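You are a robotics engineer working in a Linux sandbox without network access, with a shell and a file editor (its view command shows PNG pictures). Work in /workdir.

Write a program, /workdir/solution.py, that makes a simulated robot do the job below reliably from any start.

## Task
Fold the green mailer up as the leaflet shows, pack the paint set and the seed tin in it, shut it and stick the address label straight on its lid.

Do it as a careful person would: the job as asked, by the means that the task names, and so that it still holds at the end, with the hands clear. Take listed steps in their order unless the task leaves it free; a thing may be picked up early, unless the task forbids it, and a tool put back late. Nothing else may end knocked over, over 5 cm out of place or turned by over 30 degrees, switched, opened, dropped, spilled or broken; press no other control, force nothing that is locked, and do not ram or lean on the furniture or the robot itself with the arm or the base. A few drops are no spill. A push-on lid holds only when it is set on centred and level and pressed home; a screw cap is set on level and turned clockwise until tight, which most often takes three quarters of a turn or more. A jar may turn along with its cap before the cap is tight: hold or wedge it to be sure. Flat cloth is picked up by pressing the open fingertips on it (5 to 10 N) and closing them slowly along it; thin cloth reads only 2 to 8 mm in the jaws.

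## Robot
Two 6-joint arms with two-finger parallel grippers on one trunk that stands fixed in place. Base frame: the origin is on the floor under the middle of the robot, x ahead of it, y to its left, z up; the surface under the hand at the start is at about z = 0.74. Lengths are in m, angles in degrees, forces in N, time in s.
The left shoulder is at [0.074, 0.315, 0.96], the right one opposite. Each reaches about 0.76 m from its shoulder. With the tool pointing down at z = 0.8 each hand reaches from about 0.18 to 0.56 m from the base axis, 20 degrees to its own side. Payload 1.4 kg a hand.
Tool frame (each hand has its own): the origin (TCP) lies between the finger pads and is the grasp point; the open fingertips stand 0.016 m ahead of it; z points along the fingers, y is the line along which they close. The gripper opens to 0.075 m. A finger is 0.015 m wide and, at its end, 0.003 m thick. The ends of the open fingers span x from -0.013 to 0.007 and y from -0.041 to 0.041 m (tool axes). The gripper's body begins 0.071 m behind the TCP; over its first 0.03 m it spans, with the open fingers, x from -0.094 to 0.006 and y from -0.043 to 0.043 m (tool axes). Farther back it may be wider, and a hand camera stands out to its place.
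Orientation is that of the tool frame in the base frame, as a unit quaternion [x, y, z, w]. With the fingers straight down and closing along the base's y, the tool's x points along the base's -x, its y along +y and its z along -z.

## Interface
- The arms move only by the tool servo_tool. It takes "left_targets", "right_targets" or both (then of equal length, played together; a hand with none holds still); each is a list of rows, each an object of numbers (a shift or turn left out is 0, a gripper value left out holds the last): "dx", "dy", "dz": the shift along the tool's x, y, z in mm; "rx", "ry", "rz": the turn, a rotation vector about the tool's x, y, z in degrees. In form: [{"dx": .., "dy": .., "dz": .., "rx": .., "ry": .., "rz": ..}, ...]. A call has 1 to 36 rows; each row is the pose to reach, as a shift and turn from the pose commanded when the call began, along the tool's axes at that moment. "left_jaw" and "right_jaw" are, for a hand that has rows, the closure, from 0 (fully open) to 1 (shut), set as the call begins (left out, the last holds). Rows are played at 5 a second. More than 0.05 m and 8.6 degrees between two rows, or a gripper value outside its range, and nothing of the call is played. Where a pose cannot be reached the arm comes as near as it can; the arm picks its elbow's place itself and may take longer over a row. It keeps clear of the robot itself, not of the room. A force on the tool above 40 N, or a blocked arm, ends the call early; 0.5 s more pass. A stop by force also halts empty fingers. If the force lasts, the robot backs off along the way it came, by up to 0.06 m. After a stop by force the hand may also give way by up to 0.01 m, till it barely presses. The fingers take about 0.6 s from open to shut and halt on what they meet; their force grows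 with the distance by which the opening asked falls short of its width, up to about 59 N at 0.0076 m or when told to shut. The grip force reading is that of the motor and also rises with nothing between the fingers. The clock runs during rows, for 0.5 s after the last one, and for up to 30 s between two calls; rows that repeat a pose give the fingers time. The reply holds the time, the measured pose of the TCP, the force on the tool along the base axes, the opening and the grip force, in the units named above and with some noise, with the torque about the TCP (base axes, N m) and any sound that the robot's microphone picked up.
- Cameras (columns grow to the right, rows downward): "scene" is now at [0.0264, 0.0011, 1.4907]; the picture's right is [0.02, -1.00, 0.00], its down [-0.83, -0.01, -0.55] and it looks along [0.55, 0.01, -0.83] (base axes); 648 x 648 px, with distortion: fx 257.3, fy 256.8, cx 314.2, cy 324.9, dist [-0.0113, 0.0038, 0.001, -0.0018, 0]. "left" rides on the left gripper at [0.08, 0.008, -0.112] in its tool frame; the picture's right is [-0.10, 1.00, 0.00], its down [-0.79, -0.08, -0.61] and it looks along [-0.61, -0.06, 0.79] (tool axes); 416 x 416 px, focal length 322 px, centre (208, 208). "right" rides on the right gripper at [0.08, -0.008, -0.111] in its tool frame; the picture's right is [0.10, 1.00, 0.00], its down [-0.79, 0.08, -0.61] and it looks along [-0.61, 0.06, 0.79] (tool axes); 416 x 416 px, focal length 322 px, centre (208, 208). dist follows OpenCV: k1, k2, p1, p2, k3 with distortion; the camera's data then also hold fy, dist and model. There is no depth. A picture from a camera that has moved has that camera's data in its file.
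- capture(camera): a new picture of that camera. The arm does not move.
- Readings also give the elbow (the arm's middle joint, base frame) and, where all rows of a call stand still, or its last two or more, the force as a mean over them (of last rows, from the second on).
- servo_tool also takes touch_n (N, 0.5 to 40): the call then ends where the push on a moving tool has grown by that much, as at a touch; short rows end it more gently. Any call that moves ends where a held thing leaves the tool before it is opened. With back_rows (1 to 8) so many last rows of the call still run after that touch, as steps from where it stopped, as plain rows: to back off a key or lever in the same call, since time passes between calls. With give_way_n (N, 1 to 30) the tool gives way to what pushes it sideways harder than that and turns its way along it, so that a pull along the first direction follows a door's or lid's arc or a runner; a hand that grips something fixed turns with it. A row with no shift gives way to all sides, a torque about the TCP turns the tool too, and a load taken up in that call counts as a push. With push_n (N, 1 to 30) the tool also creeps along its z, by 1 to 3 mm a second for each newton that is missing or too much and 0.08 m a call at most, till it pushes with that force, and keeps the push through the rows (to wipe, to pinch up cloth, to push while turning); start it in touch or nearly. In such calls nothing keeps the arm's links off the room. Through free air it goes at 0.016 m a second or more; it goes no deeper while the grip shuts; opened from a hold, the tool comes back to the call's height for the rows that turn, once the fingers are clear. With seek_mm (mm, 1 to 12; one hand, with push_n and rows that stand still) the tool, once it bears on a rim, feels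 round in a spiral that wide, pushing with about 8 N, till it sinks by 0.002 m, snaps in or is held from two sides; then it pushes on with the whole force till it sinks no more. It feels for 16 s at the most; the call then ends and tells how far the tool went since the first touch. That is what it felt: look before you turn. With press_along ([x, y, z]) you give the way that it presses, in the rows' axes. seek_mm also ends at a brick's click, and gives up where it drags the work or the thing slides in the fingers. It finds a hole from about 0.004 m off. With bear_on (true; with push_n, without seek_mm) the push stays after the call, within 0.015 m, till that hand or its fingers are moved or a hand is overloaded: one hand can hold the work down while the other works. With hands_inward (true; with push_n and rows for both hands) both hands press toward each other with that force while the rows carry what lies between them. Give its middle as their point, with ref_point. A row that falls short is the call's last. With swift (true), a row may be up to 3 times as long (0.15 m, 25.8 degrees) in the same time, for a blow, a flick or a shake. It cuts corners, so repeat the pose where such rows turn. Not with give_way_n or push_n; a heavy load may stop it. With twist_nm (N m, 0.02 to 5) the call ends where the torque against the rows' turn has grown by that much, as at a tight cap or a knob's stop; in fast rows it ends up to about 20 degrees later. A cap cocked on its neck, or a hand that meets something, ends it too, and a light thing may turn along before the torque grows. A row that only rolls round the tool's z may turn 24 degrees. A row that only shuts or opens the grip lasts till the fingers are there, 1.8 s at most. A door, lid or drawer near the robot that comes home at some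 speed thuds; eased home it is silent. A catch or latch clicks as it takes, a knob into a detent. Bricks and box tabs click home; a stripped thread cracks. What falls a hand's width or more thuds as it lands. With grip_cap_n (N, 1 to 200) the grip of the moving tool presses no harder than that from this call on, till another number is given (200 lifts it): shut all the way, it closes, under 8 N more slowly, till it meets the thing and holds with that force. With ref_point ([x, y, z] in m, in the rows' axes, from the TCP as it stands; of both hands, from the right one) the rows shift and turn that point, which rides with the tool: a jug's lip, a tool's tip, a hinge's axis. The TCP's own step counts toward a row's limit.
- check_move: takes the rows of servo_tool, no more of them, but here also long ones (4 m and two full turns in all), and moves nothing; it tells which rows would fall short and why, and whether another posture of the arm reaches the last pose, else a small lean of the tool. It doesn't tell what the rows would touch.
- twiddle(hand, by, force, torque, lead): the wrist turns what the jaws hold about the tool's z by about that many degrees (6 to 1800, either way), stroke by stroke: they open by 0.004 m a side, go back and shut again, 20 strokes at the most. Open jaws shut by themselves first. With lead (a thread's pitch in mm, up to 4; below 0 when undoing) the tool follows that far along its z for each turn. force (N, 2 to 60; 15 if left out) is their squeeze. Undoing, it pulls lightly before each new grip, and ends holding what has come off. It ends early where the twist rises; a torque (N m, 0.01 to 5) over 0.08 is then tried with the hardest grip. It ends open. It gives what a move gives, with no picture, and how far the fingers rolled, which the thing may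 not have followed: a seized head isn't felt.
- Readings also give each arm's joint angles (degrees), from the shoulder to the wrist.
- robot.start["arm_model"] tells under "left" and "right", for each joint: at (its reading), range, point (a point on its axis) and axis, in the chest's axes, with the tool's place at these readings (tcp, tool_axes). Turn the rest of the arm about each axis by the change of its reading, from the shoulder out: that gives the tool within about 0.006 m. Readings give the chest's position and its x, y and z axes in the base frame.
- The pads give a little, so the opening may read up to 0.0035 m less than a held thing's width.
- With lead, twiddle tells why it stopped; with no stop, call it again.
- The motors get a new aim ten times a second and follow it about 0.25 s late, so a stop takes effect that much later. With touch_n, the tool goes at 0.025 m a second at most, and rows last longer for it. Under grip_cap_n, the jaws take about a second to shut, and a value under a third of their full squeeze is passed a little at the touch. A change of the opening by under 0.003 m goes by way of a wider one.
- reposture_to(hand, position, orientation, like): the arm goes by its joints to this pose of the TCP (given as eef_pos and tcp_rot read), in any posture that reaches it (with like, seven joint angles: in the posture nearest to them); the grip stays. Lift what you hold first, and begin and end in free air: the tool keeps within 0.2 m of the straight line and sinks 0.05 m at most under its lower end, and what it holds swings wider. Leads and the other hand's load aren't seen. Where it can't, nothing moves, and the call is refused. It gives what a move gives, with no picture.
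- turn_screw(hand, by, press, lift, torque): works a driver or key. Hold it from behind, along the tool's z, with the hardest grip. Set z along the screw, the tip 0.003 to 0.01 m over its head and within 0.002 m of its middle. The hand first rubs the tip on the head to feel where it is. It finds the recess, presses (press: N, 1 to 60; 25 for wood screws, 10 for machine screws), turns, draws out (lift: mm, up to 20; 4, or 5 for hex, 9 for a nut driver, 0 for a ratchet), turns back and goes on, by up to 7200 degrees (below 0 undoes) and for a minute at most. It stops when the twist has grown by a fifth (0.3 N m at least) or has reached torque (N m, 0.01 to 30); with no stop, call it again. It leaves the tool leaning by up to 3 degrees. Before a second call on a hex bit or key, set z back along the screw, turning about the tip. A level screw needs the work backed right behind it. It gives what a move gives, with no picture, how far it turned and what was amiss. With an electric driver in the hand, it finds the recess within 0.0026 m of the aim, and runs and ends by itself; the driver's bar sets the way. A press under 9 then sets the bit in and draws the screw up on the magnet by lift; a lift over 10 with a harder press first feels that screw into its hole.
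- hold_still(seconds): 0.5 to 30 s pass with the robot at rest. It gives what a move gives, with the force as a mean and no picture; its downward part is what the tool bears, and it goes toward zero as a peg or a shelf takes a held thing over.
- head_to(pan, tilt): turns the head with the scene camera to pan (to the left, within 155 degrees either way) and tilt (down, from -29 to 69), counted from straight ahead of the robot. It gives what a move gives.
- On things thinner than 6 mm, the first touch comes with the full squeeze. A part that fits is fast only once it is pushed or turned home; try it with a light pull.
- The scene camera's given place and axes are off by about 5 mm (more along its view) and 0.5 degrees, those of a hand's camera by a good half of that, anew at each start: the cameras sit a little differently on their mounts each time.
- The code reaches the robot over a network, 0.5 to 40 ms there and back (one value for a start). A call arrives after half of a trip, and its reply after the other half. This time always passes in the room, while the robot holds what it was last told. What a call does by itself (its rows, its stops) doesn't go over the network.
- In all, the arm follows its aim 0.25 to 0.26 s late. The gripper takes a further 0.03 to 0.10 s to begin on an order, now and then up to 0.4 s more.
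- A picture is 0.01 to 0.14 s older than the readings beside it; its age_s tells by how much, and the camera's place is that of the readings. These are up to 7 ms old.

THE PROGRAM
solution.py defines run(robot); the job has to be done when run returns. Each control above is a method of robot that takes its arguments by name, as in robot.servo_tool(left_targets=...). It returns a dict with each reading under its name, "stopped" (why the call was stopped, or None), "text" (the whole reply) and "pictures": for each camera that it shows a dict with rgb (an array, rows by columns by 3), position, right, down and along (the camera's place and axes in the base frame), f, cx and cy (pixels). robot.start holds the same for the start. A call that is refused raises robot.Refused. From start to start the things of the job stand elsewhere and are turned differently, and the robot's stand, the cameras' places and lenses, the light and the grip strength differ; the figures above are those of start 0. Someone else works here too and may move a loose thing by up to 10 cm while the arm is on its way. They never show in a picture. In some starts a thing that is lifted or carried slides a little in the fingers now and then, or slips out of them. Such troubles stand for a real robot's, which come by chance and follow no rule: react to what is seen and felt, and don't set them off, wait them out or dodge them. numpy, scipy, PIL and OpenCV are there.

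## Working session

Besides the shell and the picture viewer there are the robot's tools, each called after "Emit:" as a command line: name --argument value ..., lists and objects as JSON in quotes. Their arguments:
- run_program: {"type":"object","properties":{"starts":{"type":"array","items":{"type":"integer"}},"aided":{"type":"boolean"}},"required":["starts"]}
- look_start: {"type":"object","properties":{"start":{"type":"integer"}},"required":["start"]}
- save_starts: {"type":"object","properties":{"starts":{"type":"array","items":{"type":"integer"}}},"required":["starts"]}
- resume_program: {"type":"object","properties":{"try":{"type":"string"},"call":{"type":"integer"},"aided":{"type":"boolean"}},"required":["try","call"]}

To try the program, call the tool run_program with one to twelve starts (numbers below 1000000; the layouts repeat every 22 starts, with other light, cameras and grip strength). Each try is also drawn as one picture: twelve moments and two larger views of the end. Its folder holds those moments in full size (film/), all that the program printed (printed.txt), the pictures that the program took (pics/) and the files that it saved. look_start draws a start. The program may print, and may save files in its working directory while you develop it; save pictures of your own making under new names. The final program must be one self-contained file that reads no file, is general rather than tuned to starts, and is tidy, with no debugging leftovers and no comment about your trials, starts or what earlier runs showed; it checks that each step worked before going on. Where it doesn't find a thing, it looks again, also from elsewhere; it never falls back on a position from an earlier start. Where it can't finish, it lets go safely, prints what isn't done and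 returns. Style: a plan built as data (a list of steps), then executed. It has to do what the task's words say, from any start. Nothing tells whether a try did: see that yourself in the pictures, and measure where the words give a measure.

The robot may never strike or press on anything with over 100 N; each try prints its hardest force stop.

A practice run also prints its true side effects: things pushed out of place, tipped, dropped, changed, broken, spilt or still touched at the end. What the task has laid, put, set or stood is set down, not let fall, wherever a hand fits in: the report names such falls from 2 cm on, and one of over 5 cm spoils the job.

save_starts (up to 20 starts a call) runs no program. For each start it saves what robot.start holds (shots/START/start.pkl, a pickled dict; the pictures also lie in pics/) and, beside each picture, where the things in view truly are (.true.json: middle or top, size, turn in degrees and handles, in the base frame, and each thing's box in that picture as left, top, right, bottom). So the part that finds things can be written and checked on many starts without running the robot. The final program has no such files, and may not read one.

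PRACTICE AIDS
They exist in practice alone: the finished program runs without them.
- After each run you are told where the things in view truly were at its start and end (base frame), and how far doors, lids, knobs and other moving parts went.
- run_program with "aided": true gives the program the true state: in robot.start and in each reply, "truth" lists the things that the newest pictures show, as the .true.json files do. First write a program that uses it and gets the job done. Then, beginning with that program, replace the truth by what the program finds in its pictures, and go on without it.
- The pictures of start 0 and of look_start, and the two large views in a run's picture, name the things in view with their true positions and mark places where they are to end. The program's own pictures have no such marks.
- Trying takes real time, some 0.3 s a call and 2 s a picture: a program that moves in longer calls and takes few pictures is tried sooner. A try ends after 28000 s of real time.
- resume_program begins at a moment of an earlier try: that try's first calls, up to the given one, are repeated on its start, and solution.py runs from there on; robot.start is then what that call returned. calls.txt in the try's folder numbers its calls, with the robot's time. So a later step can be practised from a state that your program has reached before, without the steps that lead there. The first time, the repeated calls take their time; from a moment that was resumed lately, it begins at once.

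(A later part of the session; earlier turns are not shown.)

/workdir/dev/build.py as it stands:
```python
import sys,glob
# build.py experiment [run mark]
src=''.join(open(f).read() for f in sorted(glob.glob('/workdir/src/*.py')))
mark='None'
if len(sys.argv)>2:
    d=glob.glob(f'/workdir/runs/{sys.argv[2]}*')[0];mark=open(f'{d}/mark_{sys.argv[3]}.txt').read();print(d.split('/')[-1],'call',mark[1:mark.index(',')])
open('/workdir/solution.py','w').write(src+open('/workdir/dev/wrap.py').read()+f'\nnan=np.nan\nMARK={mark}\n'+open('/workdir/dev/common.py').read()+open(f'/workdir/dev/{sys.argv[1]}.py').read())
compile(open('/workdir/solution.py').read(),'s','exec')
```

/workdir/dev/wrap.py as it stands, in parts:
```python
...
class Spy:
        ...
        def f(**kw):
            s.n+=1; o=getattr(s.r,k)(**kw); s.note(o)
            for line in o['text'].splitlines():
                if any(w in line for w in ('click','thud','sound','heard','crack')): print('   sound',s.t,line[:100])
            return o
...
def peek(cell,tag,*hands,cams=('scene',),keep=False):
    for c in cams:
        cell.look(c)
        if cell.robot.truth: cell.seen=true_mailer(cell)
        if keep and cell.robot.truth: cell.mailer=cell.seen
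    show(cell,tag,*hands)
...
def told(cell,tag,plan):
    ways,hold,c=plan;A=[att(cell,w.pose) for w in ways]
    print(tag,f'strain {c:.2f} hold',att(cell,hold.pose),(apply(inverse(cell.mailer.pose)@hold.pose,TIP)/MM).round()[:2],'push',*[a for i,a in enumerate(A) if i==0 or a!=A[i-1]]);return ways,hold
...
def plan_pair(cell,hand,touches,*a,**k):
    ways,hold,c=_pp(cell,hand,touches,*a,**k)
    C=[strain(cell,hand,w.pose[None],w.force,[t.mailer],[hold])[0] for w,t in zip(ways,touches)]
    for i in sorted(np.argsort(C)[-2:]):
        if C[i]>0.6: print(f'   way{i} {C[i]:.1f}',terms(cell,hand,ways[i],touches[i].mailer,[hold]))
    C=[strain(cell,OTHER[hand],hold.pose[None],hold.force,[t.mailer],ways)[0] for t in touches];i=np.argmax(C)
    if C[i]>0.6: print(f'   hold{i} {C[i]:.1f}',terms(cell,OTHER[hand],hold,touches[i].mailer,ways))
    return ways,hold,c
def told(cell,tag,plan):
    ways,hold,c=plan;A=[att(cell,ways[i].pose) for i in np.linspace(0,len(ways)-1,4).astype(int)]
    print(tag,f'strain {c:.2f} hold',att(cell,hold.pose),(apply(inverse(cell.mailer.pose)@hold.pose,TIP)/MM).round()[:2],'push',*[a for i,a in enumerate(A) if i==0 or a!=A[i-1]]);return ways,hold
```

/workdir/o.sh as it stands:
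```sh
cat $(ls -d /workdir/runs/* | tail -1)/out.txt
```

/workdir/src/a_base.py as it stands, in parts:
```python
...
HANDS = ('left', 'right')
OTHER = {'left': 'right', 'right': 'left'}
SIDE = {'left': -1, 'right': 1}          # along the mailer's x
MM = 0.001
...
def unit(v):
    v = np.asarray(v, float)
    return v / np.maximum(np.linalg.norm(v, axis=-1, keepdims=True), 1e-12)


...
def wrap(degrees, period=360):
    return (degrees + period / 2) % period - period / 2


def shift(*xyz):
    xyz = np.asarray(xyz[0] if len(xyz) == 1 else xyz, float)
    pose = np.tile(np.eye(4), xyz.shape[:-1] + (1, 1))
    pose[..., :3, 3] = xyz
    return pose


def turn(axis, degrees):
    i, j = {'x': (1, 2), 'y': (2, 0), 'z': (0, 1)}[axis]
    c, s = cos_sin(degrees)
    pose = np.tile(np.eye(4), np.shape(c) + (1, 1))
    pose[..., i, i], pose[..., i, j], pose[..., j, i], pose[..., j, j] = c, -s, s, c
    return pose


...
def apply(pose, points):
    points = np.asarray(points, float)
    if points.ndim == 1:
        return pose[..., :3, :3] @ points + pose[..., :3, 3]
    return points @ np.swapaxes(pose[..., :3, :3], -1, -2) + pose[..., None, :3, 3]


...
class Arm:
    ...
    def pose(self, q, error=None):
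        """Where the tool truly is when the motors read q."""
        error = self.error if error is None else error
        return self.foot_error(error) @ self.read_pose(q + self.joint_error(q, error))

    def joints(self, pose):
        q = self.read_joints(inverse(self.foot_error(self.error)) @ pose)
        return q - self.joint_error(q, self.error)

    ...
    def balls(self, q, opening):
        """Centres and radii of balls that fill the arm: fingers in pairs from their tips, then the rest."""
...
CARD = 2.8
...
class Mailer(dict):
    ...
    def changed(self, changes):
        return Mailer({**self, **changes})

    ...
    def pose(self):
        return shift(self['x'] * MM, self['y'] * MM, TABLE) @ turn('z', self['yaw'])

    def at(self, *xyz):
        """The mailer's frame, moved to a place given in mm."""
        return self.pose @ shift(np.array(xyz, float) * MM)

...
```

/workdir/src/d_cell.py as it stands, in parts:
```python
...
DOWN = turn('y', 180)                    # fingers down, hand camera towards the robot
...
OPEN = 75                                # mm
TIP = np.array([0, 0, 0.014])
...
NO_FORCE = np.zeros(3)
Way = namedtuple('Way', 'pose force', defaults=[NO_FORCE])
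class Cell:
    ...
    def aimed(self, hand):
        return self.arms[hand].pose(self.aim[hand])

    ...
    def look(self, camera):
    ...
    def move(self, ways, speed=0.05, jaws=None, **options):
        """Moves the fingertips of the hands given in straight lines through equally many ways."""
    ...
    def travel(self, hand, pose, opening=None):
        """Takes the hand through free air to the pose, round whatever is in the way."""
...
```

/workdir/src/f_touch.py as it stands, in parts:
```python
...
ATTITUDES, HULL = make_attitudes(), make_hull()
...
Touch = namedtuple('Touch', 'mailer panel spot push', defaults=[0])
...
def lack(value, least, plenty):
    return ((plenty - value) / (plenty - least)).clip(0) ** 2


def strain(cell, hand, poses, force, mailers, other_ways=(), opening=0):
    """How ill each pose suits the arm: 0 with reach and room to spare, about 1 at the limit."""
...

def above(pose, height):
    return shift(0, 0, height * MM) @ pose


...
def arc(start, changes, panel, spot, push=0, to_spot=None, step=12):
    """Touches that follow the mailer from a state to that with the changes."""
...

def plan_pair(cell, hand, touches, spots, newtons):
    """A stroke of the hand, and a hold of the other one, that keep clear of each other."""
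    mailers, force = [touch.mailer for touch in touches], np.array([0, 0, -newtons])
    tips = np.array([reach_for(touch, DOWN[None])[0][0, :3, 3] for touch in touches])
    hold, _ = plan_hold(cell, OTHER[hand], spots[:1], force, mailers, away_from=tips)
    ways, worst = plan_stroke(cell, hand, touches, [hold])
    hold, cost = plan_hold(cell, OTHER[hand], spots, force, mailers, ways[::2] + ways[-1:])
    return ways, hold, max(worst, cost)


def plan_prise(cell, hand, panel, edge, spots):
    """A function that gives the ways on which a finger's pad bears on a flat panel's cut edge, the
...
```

Emit:
resume_program --try "030_start16" --call 257 --aided true

```text
start 16: the program ran to its end; ended at 530 s after 81 calls; force stops 0; side effects: none; picture: runs/031_start16/film.png
truly, at the start (base frame, m): green mailer middle [0.44, 0.021, 0.741], turned -94.0 degrees; paint set middle [0.459, 0.448, 0.758], turned 6.0 degrees; green mailer inside top [0.444, 0.021, 0.743], turned -94.0 degrees; seed tin middle [0.468, 0.358, 0.758], turned 6.0 degrees; address label middle [0.467, -0.293, 0.815], turned -100.0 degrees; green mailer left front ear middle [0.36, 0.141, 0.741], turned to -0.0 degrees (shut 90.0, open 0.0); green mailer left wall top middle [0.45, 0.181, 0.741], turned to 0.0 degrees (shut 90.0, open 0.0); green mailer left inner wall middle [0.452, 0.215, 0.741], turned to 0.0 degrees (shut 90.0, open 0.0); green mailer left outer wall middle [0.447, 0.146, 0.741], turned to -0.0 degrees (shut 90.0, open 0.0); green mailer front wall middle [0.352, 0.026, 0.741], turned to 0.0 degrees (shut 90.0, open 0.0); green mailer left back ear middle [0.533, 0.13, 0.741], turned to 0.0 degrees (shut 90.0, open 0.0); label feeder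 middle [0.511, -0.301, 0.777], turned -100.0 degrees; gift board middle [0.464, 0.4, 0.744], turned 6.0 degrees; green mailer back wall middle [0.528, 0.016, 0.741], turned to -0.0 degrees (shut 90.0, open 0.0); green mailer right inner wall middle [0.428, -0.173, 0.741], turned to 0.0 degrees (shut 90.0, open 0.0); green mailer right front ear middle [0.346, -0.088, 0.741], turned to -0.0 degrees (shut 90.0, open 0.0)
truly, at the end (base frame, m): green mailer middle [0.427, 0.005, 0.741], turned -100.0 degrees; paint set middle [0.459, 0.448, 0.758], turned 6.0 degrees; green mailer inside top [0.431, 0.004, 0.743], turned -100.0 degrees; seed tin middle [0.468, 0.358, 0.758], turned 6.0 degrees; address label middle [0.467, -0.293, 0.815], turned -100.0 degrees; green mailer left front ear middle [0.398, 0.101, 0.779], turned to 91.2 degrees (shut 90.0, open 0.0); green mailer front wall middle [0.359, 0.017, 0.77], turned to 66.0 degrees (shut 90.0, open 0.0); green mailer back wall middle [0.514, -0.011, 0.742], turned to 0.0 degrees (shut 90.0, open 0.0); green mailer right outer wall middle [0.404, -0.118, 0.742], turned to 0.5 degrees (shut 90.0, open 0.0); green mailer left outer wall middle [0.449, 0.128, 0.742], turned to 0.1 degrees (shut 90.0, open 0.0); green mailer right front ear middle [0.338, -0.096, 0.769], turned to -0.8 degrees (shut 90.0, open 0.0); green mailer left wall top middle [0.456, 0.162, 0.742], turned to 0.0 degrees (shut 90.0, open 0.0); green mailer right back ear middle [0.491, -0.124, 0.742], turned to 0.1 degrees (shut 90.0, open 0.0); green mailer left inner wall middle [0.462, 0.196, 0.742], turned to -0.1 degrees (shut 90.0, open 0.0); green mailer right wall top middle [0.398, -0.152, 0.742], turned to 0.1 degrees (shut 90.0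, open 0.0); green mailer left back ear middle [0.533, 0.102, 0.742], turned to 0.1 degrees (shut 90.0, open 0.0)
truly, parts that move: green mailer left front ear turns from 90 (shut) to 0 (open) degrees: -0 at the start, -12 to 168.2 on the way, 91.2 at the end; green mailer left wall top turns from 90 (shut) to 0 (open) degrees: 0 at the start, 0 to 0.3 on the way, 0 at the end; green mailer left inner wall turns from 90 (shut) to 0 (open) degrees: 0 at the start, -0.1 to 0 on the way, -0.1 at the end; green mailer left outer wall turns from 90 (shut) to 0 (open) degrees: -0 at the start, -0 to 0.3 on the way, 0.1 at the end; green mailer front wall turns from 90 (shut) to 0 (open) degrees: 0 at the start, 0 to 140.7 on the way, 66 at the end; green mailer left back ear turns from 90 (shut) to 0 (open) degrees: 0 at the start, 0 to 0.2 on the way, 0.1 at the end; green mailer back wall turns from 90 (shut) to 0 (open) degrees: -0 at the start, -0 to 0.1 on the way, 0 at the end; green mailer right inner wall turns from 90 (shut) to 0 (open) degrees: 0 at the start, -0.1 to 0 on the way, -0.1 at the end
```

```bash
cd /workdir && sh o.sh
```

```text
front strain 0.41 hold [lean30@45 cam@28] [30. 35.] push [lean30@-112 cam@177] [lean40@-108 cam@176]
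330 #266 in l[-24,-33,45] e[1,2,0] F[-0.2,1.7,-0.6] w0 M(418,10,-100) F=122 Lw=34
331 #268 0.5s l[-24,-33,45] e[1,2,0] F[-0.1,1.8,-0.7] w0 M(418,10,-100) F=122 Lw=34
333 #271 out M(418,10,-100) F=78 Lw=34
335 #274 in l[-26,-34,44] e[-1,1,-1] F[-0.1,1.3,-0.7] w0 M(418,10,-100) F=121 Lw=34
346 #276 10s l[-26,-33,44] e[-1,1,-1] F[-0.1,1.3,-0.6] w0 M(418,10,-100) F=121 Lw=34
348 #279 out M(418,10,-100) F=78 Lw=34
350 #282 in l[-26,-34,44] e[-1,1,-1] F[-0.1,1.4,-0.6] w0 M(418,10,-100) F=121 Lw=34
381 #284 30s l[-26,-33,44] e[-1,2,-1] F[-0.1,1.3,-0.4] w0 M(419,10,-100) F=121 Lw=34
383 #287 out M(419,10,-100) F=78 Lw=34
385 #290 in l[-25,-34,44] e[0,2,-1] F[0.1,1.7,-0.1] w0 M(419,10,-100) F=121 Lw=34
446 #293 60s l[-26,-34,44] e[-1,2,-1] F[0.0,1.4,0.3] w0 M(419,10,-100) F=122 Lw=34
448 #296 out M(419,10,-100) F=78 Lw=34
479 #298 30s M(419,10,-100) F=78 Lw=34
479 #298 == crept M(419,10,-100) F=78 Lw=34
ear strain 0.21 hold [lean20@-150 cam@-118] [30.  0.] push [lean50@-135 cam@-35] [lean60@-167 cam@-76] [lean50@-180 cam@-90]
516 #313 s0 l[-129,-55,28] e[0,2,3] F[0.5,1.2,0.4] w0 M(419,10,-100) F=78 Lfe=18 Lw=34
517 #316 s3 l[-115,-37,33] e[1,0,-1] F[0.2,0.0,0.9] w0 M(419,10,-100) F=78 Lfe=51 Lw=34
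519 #319 s6 l[-93,-30,38] e[1,-1,0] F[1.6,0.8,0.0] w0 M(419,10,-100) F=75 Lfe=89 Lw=34
520 #322 s9 l[-70,-35,36] e[2,-3,0] F[0.6,-0.7,-0.3] w0 M(419,10,-100) F=72 Lfe=132 Lw=34
522 #325 s12 l[-53,-50,28] e[2,-3,-1] F[-0.7,-1.4,0.1] w0 M(419,10,-100) F=66 Lfe=166 Lw=34
524 #332 settled l[-54,-47,29] e[0,0,0] F[-0.4,-0.9,0.3] w0 r[32,0,2] e[2,1,-4] F[-0.1,-0.1,-13.8] w0 M(419,10,-100) F=66 Lfe=162 Lw=34
527 #335 s0 l[-109,-54,88] e[-1,0,0] F[0.6,0.6,-0.1] w0 M(419,10,-100) F=66 Lfe=91 Lw=34
527 #336 end M(419,10,-100) F=66 Lfe=91 Lw=34
530 #338 == ear M(419,10,-100) F=66 Lfe=91 Lw=34
```

```bash
cd /workdir && python3 - <<'E'
p='src/f_touch.py';s=open(p).read()
a=s.index('def above');b=s.index('def arc')
s=s[:a]+s[b:]
s=s.replace('''def plan_pair(cell, hand, touches, spots, newtons):''','''def plan_pair(cell, hand, touches, spots, newtons=14):''')
open(p,'w').write(s)
E
cat > src/g_fold.py <<'E'


# -------------------------------------------------------------------------------------- folding

FRONT, BACK = 'front wall', 'back wall'


def above(pose, height):
    return shift(0, 0, height * MM) @ pose


def press(cell, hand, way):
    """Sets the shut fingertips down on the card and leans on them."""
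    cell.travel(hand, above(way.pose, 20), 0)
    cell.move({hand: [Way(way.pose), Way(way.pose, way.force * (0, 0, 1))]})


def unpress(cell, hand, height=25):
    cell.move({hand: [cell.aimed(hand), above(cell.aimed(hand), height)]})


def stroke(cell, hand, inward, outward, spots):
    """One hand goes through the touches while the other holds the mailer down at one of the spots."""
    ways, hold, worst = plan_pair(cell, hand, inward + outward, spots)
    press(cell, OTHER[hand], hold)
    cell.travel(hand, ways[0].pose, 0)
    cell.move({hand: ways[1:len(inward)]})
    probe(cell, 'in', hand)
    cell.move({hand: ways[len(inward):]}, speed=0.08)
    unpress(cell, OTHER[hand])


def prise(cell, hand, panel, edge, spots, angle):
    """Lifts a flat panel by the friction of a finger's pad on its cut edge: a little under a hard
    push, then to the angle under a light one. Ends with the pad on the edge; gives the ways' function."""
    way, hold, worst = plan_prise(cell, hand, panel, edge, spots)
    radius = way(90).pose[2, 3] - way(0).pose[2, 3]
    press(cell, OTHER[hand], hold)
    cell.travel(hand, way(0, 0, 0, 12, 25).pose, 30)
    for push, goal in ((9.5, 22), (4.5, angle)):
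        cell.move({hand: [way(0, 0, 0, 12), way(0, 0, -3, 12), way(0, 1.5, -3)]})
        floor = cell.pose(hand)[2, 3] + 2 * MM
        cell.move({hand: [way(0, push, -3), way(0, push)], OTHER[hand]: [hold, hold]})
        for nudge in range(14):
            reached = np.degrees(np.arcsin(np.clip((cell.pose(hand)[2, 3] - floor) / radius, 0, 1)))
            probe(cell, f'a{reached:.0f}', hand)
            if reached > goal or np.linalg.norm(cell.push(hand)) < 2:
                break
            cell.move({hand: [way(reached, push, 1.8 + 0.15 * nudge, -0.6 * push, 7)]}, speed=0.02)
        if goal < angle:
            cell.move({hand: [way(reached, 2), way(reached - 10, 0, 0, 12)]})
    return way, reached


def prise_wing(cell, hand):
    s = SIDE[hand]
    way, reached = prise(cell, hand, hand + ' lid wing', (s * 136, 187), [(-s * 50, 187), (-s * 20, 187)], 31)
    cell.move({hand: [way(reached, 2), way(reached - 10, 0, 0, 20)]})
    unpress(cell, OTHER[hand])


def under_wing(mailer, hand):
    """Touches that slide the fingertips along the table under the lid's raised wing."""
    s = SIDE[hand]
    return [Touch(mailer, None, (s * 155, 187, 20)), Touch(mailer, None, (s * 150, 187, 0), 1),
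            Touch(mailer.changed({hand + ' lid wing': 45}), None, (s * 105, 187, 0), 1)]


def crease_front(cell, hand):
    """Rears the mailer up from its front wall, which then stands high enough for a finger."""
    s, spot = SIDE[hand], (SIDE[hand] * 58, 187, 0)
    entry = under_wing(cell.mailer, hand)
    up = arc(entry[-1].mailer.changed({'rear': 6, FRONT: 6, BACK: 4, 'lid': 2}),
             {'rear': 72, FRONT: 72, BACK: 8, 'lid': 4}, 'lid', spot, 1)
    ease = arc(up[-1].mailer, {'rear': 38, FRONT: 38, BACK: 0, 'lid': 0}, 'lid', spot)[1:]
    down = arc(ease[-1].mailer, {'rear': 8}, 'lid', spot)[1:] + [Touch(entry[-1].mailer, None, (s * 160, 187, 10))]
    ways, hold, worst = plan_pair(cell, hand, entry + up + ease + down, [(0, -73), (s * 25, -73)], held=-len(down))
    press(cell, OTHER[hand], hold)
    cell.travel(hand, ways[0].pose, 0)
    cell.move({hand: ways[1:-len(down)]}, speed=0.07)
    unpress(cell, OTHER[hand], 60)
    cell.move({hand: ways[-len(down):]})
    cell.mailer[FRONT] = 36


def raise_back(cell, hand):
    s, spot = SIDE[hand], (SIDE[hand] * 58, 187, 0)
    entry = under_wing(cell.mailer, hand)
    up = arc(entry[-1].mailer.changed({BACK: 12, 'lid': 5}), {BACK: 100, 'lid': 7}, 'lid', spot, (1.7, 1.2))
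    ease = arc(up[-1].mailer, {BACK: 42, 'lid': 0}, 'lid', spot, (1, 0), (s * 58, 187, 12))
    stroke(cell, hand, entry + up, ease + [Touch(ease[-1].mailer, 'lid', (s * 150, 187, 12))],
           [(-s * 40, -10), (-s * 20, -10), (-s * 40, -25), (-s * 20, -25)])
    cell.mailer[BACK] = 45


def stand_front(cell, hand):
    x, mailer = SIDE[hand] * 25, cell.mailer
    up = arc(mailer, {FRONT: 125}, FRONT, (x, -110, 0), (1.5, 3), (x, -104, 0))
    home = Touch(mailer.changed({FRONT: 139}), FRONT, (x, -104, 0), 7)
    ease = arc(up[-1].mailer, {FRONT: 76}, FRONT, (x, -104, 0), (2, 0), (x, -108, 10))
    stroke(cell, hand, [Touch(mailer, FRONT, (x, -122, 10))] + up + [home], ease, [(-x, 35), (-1.4 * x, 30)])
    cell.mailer[FRONT] = 77


def stand_back(cell, hand):
    s, mailer, spot = SIDE[hand], cell.mailer, (SIDE[hand] * 55, 187, 0)
    entry = [Touch(mailer, 'lid', (s * x, 187, 14)) for x in (150, 55)]
    up = arc(mailer, {BACK: 100, 'lid': 6}, 'lid', spot, (0, 1.1))
    over = arc(up[-1].mailer, {BACK: 128}, 'lid', spot, 1.3, (s * 10, 150, 0))[1:]
    home = Touch(mailer.changed({BACK: 139, 'lid': 8}), 'lid', (s * 10, 150, 0), 3.5)
    ease = arc(up[-1].mailer, {BACK: 72, 'lid': 0}, 'lid', spot, (0.5, 0), (s * 55, 187, 12))
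    stroke(cell, hand, entry + up + over + [home], over[::-1] + ease + [Touch(ease[-1].mailer, 'lid', (s * 150, 187, 12))],
           [(-s * 140, 0), (-s * 125, -10), (-s * 175, 0)])
    cell.mailer[BACK] = 74


def fold_ear(cell, hand, wall):
    s, mailer, ear = SIDE[hand], cell.mailer, f"{hand} {wall.split()[0]} ear"
    x, y = s * 130, 80 * (1 if wall == BACK else -1)
    fold = arc(mailer, {ear: 160}, ear, (x, y, 0), 1.1)
    ease = arc(fold[-1].mailer, {ear: 80}, ear, (x, y, 0), 0, (x, y, 10))
    stroke(cell, hand, [Touch(mailer, ear, (s * 150, y, 12)), Touch(mailer, ear, (x, y, 10))] + fold, ease,
           [(-s * 30, 0), (-s * 45, 0), (-s * 30, -y / 4)])
    cell.mailer[ear] = 87
E
python3 - <<'E'
p='/workdir/src/f_touch.py';s=open(p).read()
s=s.replace('''def plan_pair(cell, hand, touches, spots, newtons=14):
    """A stroke of the hand, and a hold of the other one, that keep clear of each other."""
    mailers, force = [touch.mailer for touch in touches], np.array([0, 0, -newtons])''','''def plan_pair(cell, hand, touches, spots, held=None):
    """A stroke of the hand and a hold of the other one that keep clear of each other, and their strain."""
    mailers, force = [touch.mailer for touch in touches[:held]], np.array([0, 0, -14])''')
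open(p,'w').write(s)
E
cat >> src/f_touch.py <<'E'


def plan_look(cell, hand, target, distance, heading, elevation=45):
    """A pose from which the hand's camera sees the target past the fingers, from about the
    direction given, and which leaves the scene camera's sight of it free."""
    arm, cameras = cell.arms[hand], ATTITUDES @ cell.mounts[hand]
    sight = cameras[:, :3, :3] @ unit((0, -0.28, 1))
    poses = shift(target - distance * sight - cameras[:, :3, 3]) @ ATTITUDES
    wanted = -apply(turn('z', heading) @ turn('y', -elevation), (1, 0, 0))
    costs = strain(cell, hand, poses, NO_FORCE, [cell.mailer], opening=OPEN) + 4 * (1 - sight @ wanted)
    best = np.argsort(costs)[:150]
    centres, radii = arm.balls(arm.joints(poses[best]), OPEN)
    ray = unit(np.asarray(cell.robot.start['pictures']['scene']['position']) - target)
    aside = (np.linalg.norm(np.cross(centres - target, ray), axis=-1) - radii).min(-1)
    return poses[best[np.nanargmin(costs[best] + lack(aside, 0.05, 0.17))]]


def watch(cell):
    """Pictures of the mailer from the head and from both sides."""
    target = cell.mailer.at(0, 20, 40)[:3, 3]
    for hand in sorted(HANDS, key=lambda hand: -cell.aimed(hand)[2, 3]):
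        cell.travel(hand, plan_look(cell, hand, target, 0.42, -SIDE[hand] * 110))
    return [cell.look(camera) for camera in ('scene', *HANDS)]
E
cat > dev/common.py <<'E'
def upright(cell,hand,point):
    d=point[:2]-cell.arms[hand].foot[:2,3]
    return shift(point)@turn('z',np.degrees(np.arctan2(d[1],d[0])))@DOWN@turn('y',-np.clip((np.linalg.norm(d)-0.36)*150,8,40))@shift(0,0,-0.016)
def drag(cell,goal,spots={'left':(-125,20),'right':(125,20)}):
    goal=cell.mailer.changed(goal)
    P={h:upright(cell,h,cell.mailer.at(*spots[h],CARD)[:3,3]) for h in HANDS};F=np.array([0,0,-5.])
    G={h:upright(cell,h,goal.at(*spots[h],CARD)[:3,3]) for h in HANDS};D={h:F+2.8*unit(apply(G[h],TIP)-apply(P[h],TIP)) for h in HANDS}
    for h in HANDS: cell.travel(h,above(P[h],20),0)
    cell.move({h:[P[h],Way(P[h],F),Way(P[h],D[h]),Way(G[h],D[h])] for h in HANDS},speed=0.04)
    cell.move({h:[cell.pose(h),above(cell.pose(h),30)] for h in HANDS})
    cell.mailer=goal
QUIET=[]
def probe(cell,tag,hand):
    if not any(tag.startswith(q) for q in QUIET): peek(cell,tag,hand,cams=[hand])
def do(cell,name,f,*a):
    f(cell,*a);expected=dict(cell.mailer);k=len(cell.robot.pics);watch(cell)
    for p in cell.robot.pics[k:]:
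        p['watch']=name
        cell.mailer.update({n:v for n,v in p['true'].items() if n in('x','y','yaw') and 'green mailer' in p['fresh'] or 'green mailer '+n in p['fresh']})
    mark(cell,name)
E
cat > dev/f7.py <<'E'
QUIET=['a']
def main(cell):
    do(cell,'near',drag,dict(x=345,yaw=-90))
    do(cell,'wing',prise_wing,'left')
    do(cell,'out',drag,dict(x=410,yaw=-90))
    do(cell,'rear',crease_front,'left')
    do(cell,'back1',raise_back,'left')
    do(cell,'front',stand_front,'left')
    do(cell,'back2',stand_back,'left')
    for h in HANDS:
        for w in (BACK,FRONT): do(cell,h[0]+w[0],fold_ear,h,w)
E
python3 - <<'E'
p='/workdir/dev/wrap.py';s=open(p).read()
s=s.replace("    return ways,hold,c\ndef told","    told(cell,sys._getframe(2).f_code.co_name,(ways,hold,c))\n    return ways,hold,c\ndef told").replace("for t in touches];i=np.argmax(C)","for t in touches[:k.get('held')]];i=np.argmax(C)")
open(p,'w').write(s)
E
python3 dev/build.py f7 024 cal && python3 dev/fake.py | grep -v ' #[0-9]* '
```

```text
024_start16 call 82
   way3 1.3 [lean70@-169 cam@-83] J5:18 Lw#14:1 ap47 sag7
   way15 1.3 [lean70@-169 cam@-83] J5:18 Lw#14:1 ap47 sag0
do strain 1.82 hold [lean20@-150 cam@14] [  0. -73.] push [lean60@-154 cam@-78] [lean70@-169 cam@-66] [lean60@180 cam@-74] [lean60@-154 cam@-70]
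   way3 1.4 [lean70@-169 cam@-83] J5:18 Lw#14:1 ap116 sag11
raise_back strain 1.88 hold [lean20@-120 cam@-2] [ 40. -25.] push [lean60@-154 cam@-78] [lean70@-169 cam@-66] [lean60@-180 cam@-82] [lean60@-167 cam@-60]
stand_front strain 0.29 hold [lean20@30 cam@-17] [35. 30.] push [lean30@-135 cam@176] [lean40@-126 cam@-173] [lean50@-120 cam@-177] [lean40@-126 cam@-173]
   way1 1.7 [lean80@-169 cam@-72] J5:10 Lw#15:0 ap242 sag0
   way2 2.1 [lean80@-169 cam@-75] J5:10 Lw#15:-2 ap238 sag0
stand_back strain 2.39 hold [lean20@-30 cam@-92] [175.   0.] push [lean70@-158 cam@-53] [lean50@-180 cam@-100] [lean60@-167 cam@-84]
fold_ear strain 0.09 hold [lean30@45 cam@11] [ 30. -20.] push [lean60@-180 cam@-90] [lean50@-150 cam@-40]
fold_ear strain 0.13 hold [lean20@30 cam@-2] [45. -0.] push [lean40@-162 cam@-37] [lean60@-154 cam@-62] [lean60@-167 cam@-76]
fold_ear strain 0.08 hold [lean30@135 cam@169] [-30. -20.] push [lean30@22 cam@-101] [lean50@-15 cam@-105] [lean50@-30 cam@-140] [lean50@-45 cam@-145]
fold_ear strain 0.19 hold [lean20@150 cam@-178] [-45.  -0.] push [lean40@-18 cam@-143] [lean50@-15 cam@-105]
 cpu 106
```

```bash
cd /workdir && ls && ls src dev runs && wc -l src/*.py dev/*.py && cat dev/f7.py dev/common.py
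```

```text
dev
o.sh
pics
runs
shots
solution.py
src
start0
tmp
tools_montage.py
dev:
build.py
cam.py
common.py
e1.py
e2.py
e3.py
e4.py
e5.py
e6.py
e7.py
e8.py
e9.py
f1.py
f2.py
f3.py
f4.py
f5.py
f6.py
f7.py
fake.py
flat.py
flat2.py
g7.py
lib0.py
lib1.py
model.py
mont.py
reach.py
t1.py
t10.py
t11.py
t2.py
t3.py
t4.py
t5.py
t6.py
t7.py
t8.py
t9.py
wrap.py
x16.py

runs:
003_start16
004_start16
005_start16
006_start16
007_start16
008_start16
009_start16
010_start16
011_start16
012_start16
013_start16
014_start16
015_start16
016_start16
017_start16
018_start16
019_start16
020_start16
021_start16
022_start16
023_start16
024_start16
025_start16
026_start16
027_start16
028_start16
029_start16
030_start16
031_start16

src:
a_base.py
b_sight.py
d_cell.py
e_survey.py
f_touch.py
g_fold.py
   284 src/a_base.py
   205 src/b_sight.py
   210 src/d_cell.py
    49 src/e_survey.py
   173 src/f_touch.py
   124 src/g_fold.py
     8 dev/build.py
    10 dev/cam.py
    20 dev/common.py
    23 dev/e1.py
    13 dev/e2.py
    21 dev/e3.py
    24 dev/e4.py
    22 dev/e5.py
    32 dev/e6.py
    18 dev/e7.py
    22 dev/e8.py
    35 dev/e9.py
    10 dev/f1.py
    21 dev/f2.py
    14 dev/f3.py
    28 dev/f4.py
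    22 dev/f5.py
    19 dev/f6.py
    11 dev/f7.py
    24 dev/fake.py
    40 dev/flat.py
    44 dev/flat2.py
    39 dev/g7.py
    80 dev/lib0.py
   139 dev/lib1.py
    93 dev/model.py
    17 dev/mont.py
    17 dev/reach.py
    23 dev/t1.py
    13 dev/t10.py
    16 dev/t11.py
    29 dev/t2.py
    26 dev/t3.py
    15 dev/t4.py
     9 dev/t5.py
    38 dev/t6.py
    32 dev/t7.py
    13 dev/t8.py
     9 dev/t9.py
   102 dev/wrap.py
    53 dev/x16.py
  2289 total
QUIET=['a']
def main(cell):
    do(cell,'near',drag,dict(x=345,yaw=-90))
    do(cell,'wing',prise_wing,'left')
    do(cell,'out',drag,dict(x=410,yaw=-90))
    do(cell,'rear',crease_front,'left')
    do(cell,'back1',raise_back,'left')
    do(cell,'front',stand_front,'left')
    do(cell,'back2',stand_back,'left')
    for h in HANDS:
        for w in (BACK,FRONT): do(cell,h[0]+w[0],fold_ear,h,w)
def upright(cell,hand,point):
    d=point[:2]-cell.arms[hand].foot[:2,3]
    return shift(point)@turn('z',np.degrees(np.arctan2(d[1],d[0])))@DOWN@turn('y',-np.clip((np.linalg.norm(d)-0.36)*150,8,40))@shift(0,0,-0.016)
def drag(cell,goal,spots={'left':(-125,20),'right':(125,20)}):
    goal=cell.mailer.changed(goal)
    P={h:upright(cell,h,cell.mailer.at(*spots[h],CARD)[:3,3]) for h in HANDS};F=np.array([0,0,-5.])
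    G={h:upright(cell,h,goal.at(*spots[h],CARD)[:3,3]) for h in HANDS};D={h:F+2.8*unit(apply(G[h],TIP)-apply(P[h],TIP)) for h in HANDS}
    for h in HANDS: cell.travel(h,above(P[h],20),0)
    cell.move({h:[P[h],Way(P[h],F),Way(P[h],D[h]),Way(G[h],D[h])] for h in HANDS},speed=0.04)
    cell.move({h:[cell.pose(h),above(cell.pose(h),30)] for h in HANDS})
    cell.mailer=goal
QUIET=[]
def probe(cell,tag,hand):
    if not any(tag.startswith(q) for q in QUIET): peek(cell,tag,hand,cams=[hand])
def do(cell,name,f,*a):
    f(cell,*a);expected=dict(cell.mailer);k=len(cell.robot.pics);watch(cell)
    for p in cell.robot.pics[k:]:
        p['watch']=name
        cell.mailer.update({n:v for n,v in p['true'].items() if n in('x','y','yaw') and 'green mailer' in p['fresh'] or 'green mailer '+n in p['fresh']})
    mark(cell,name)
```

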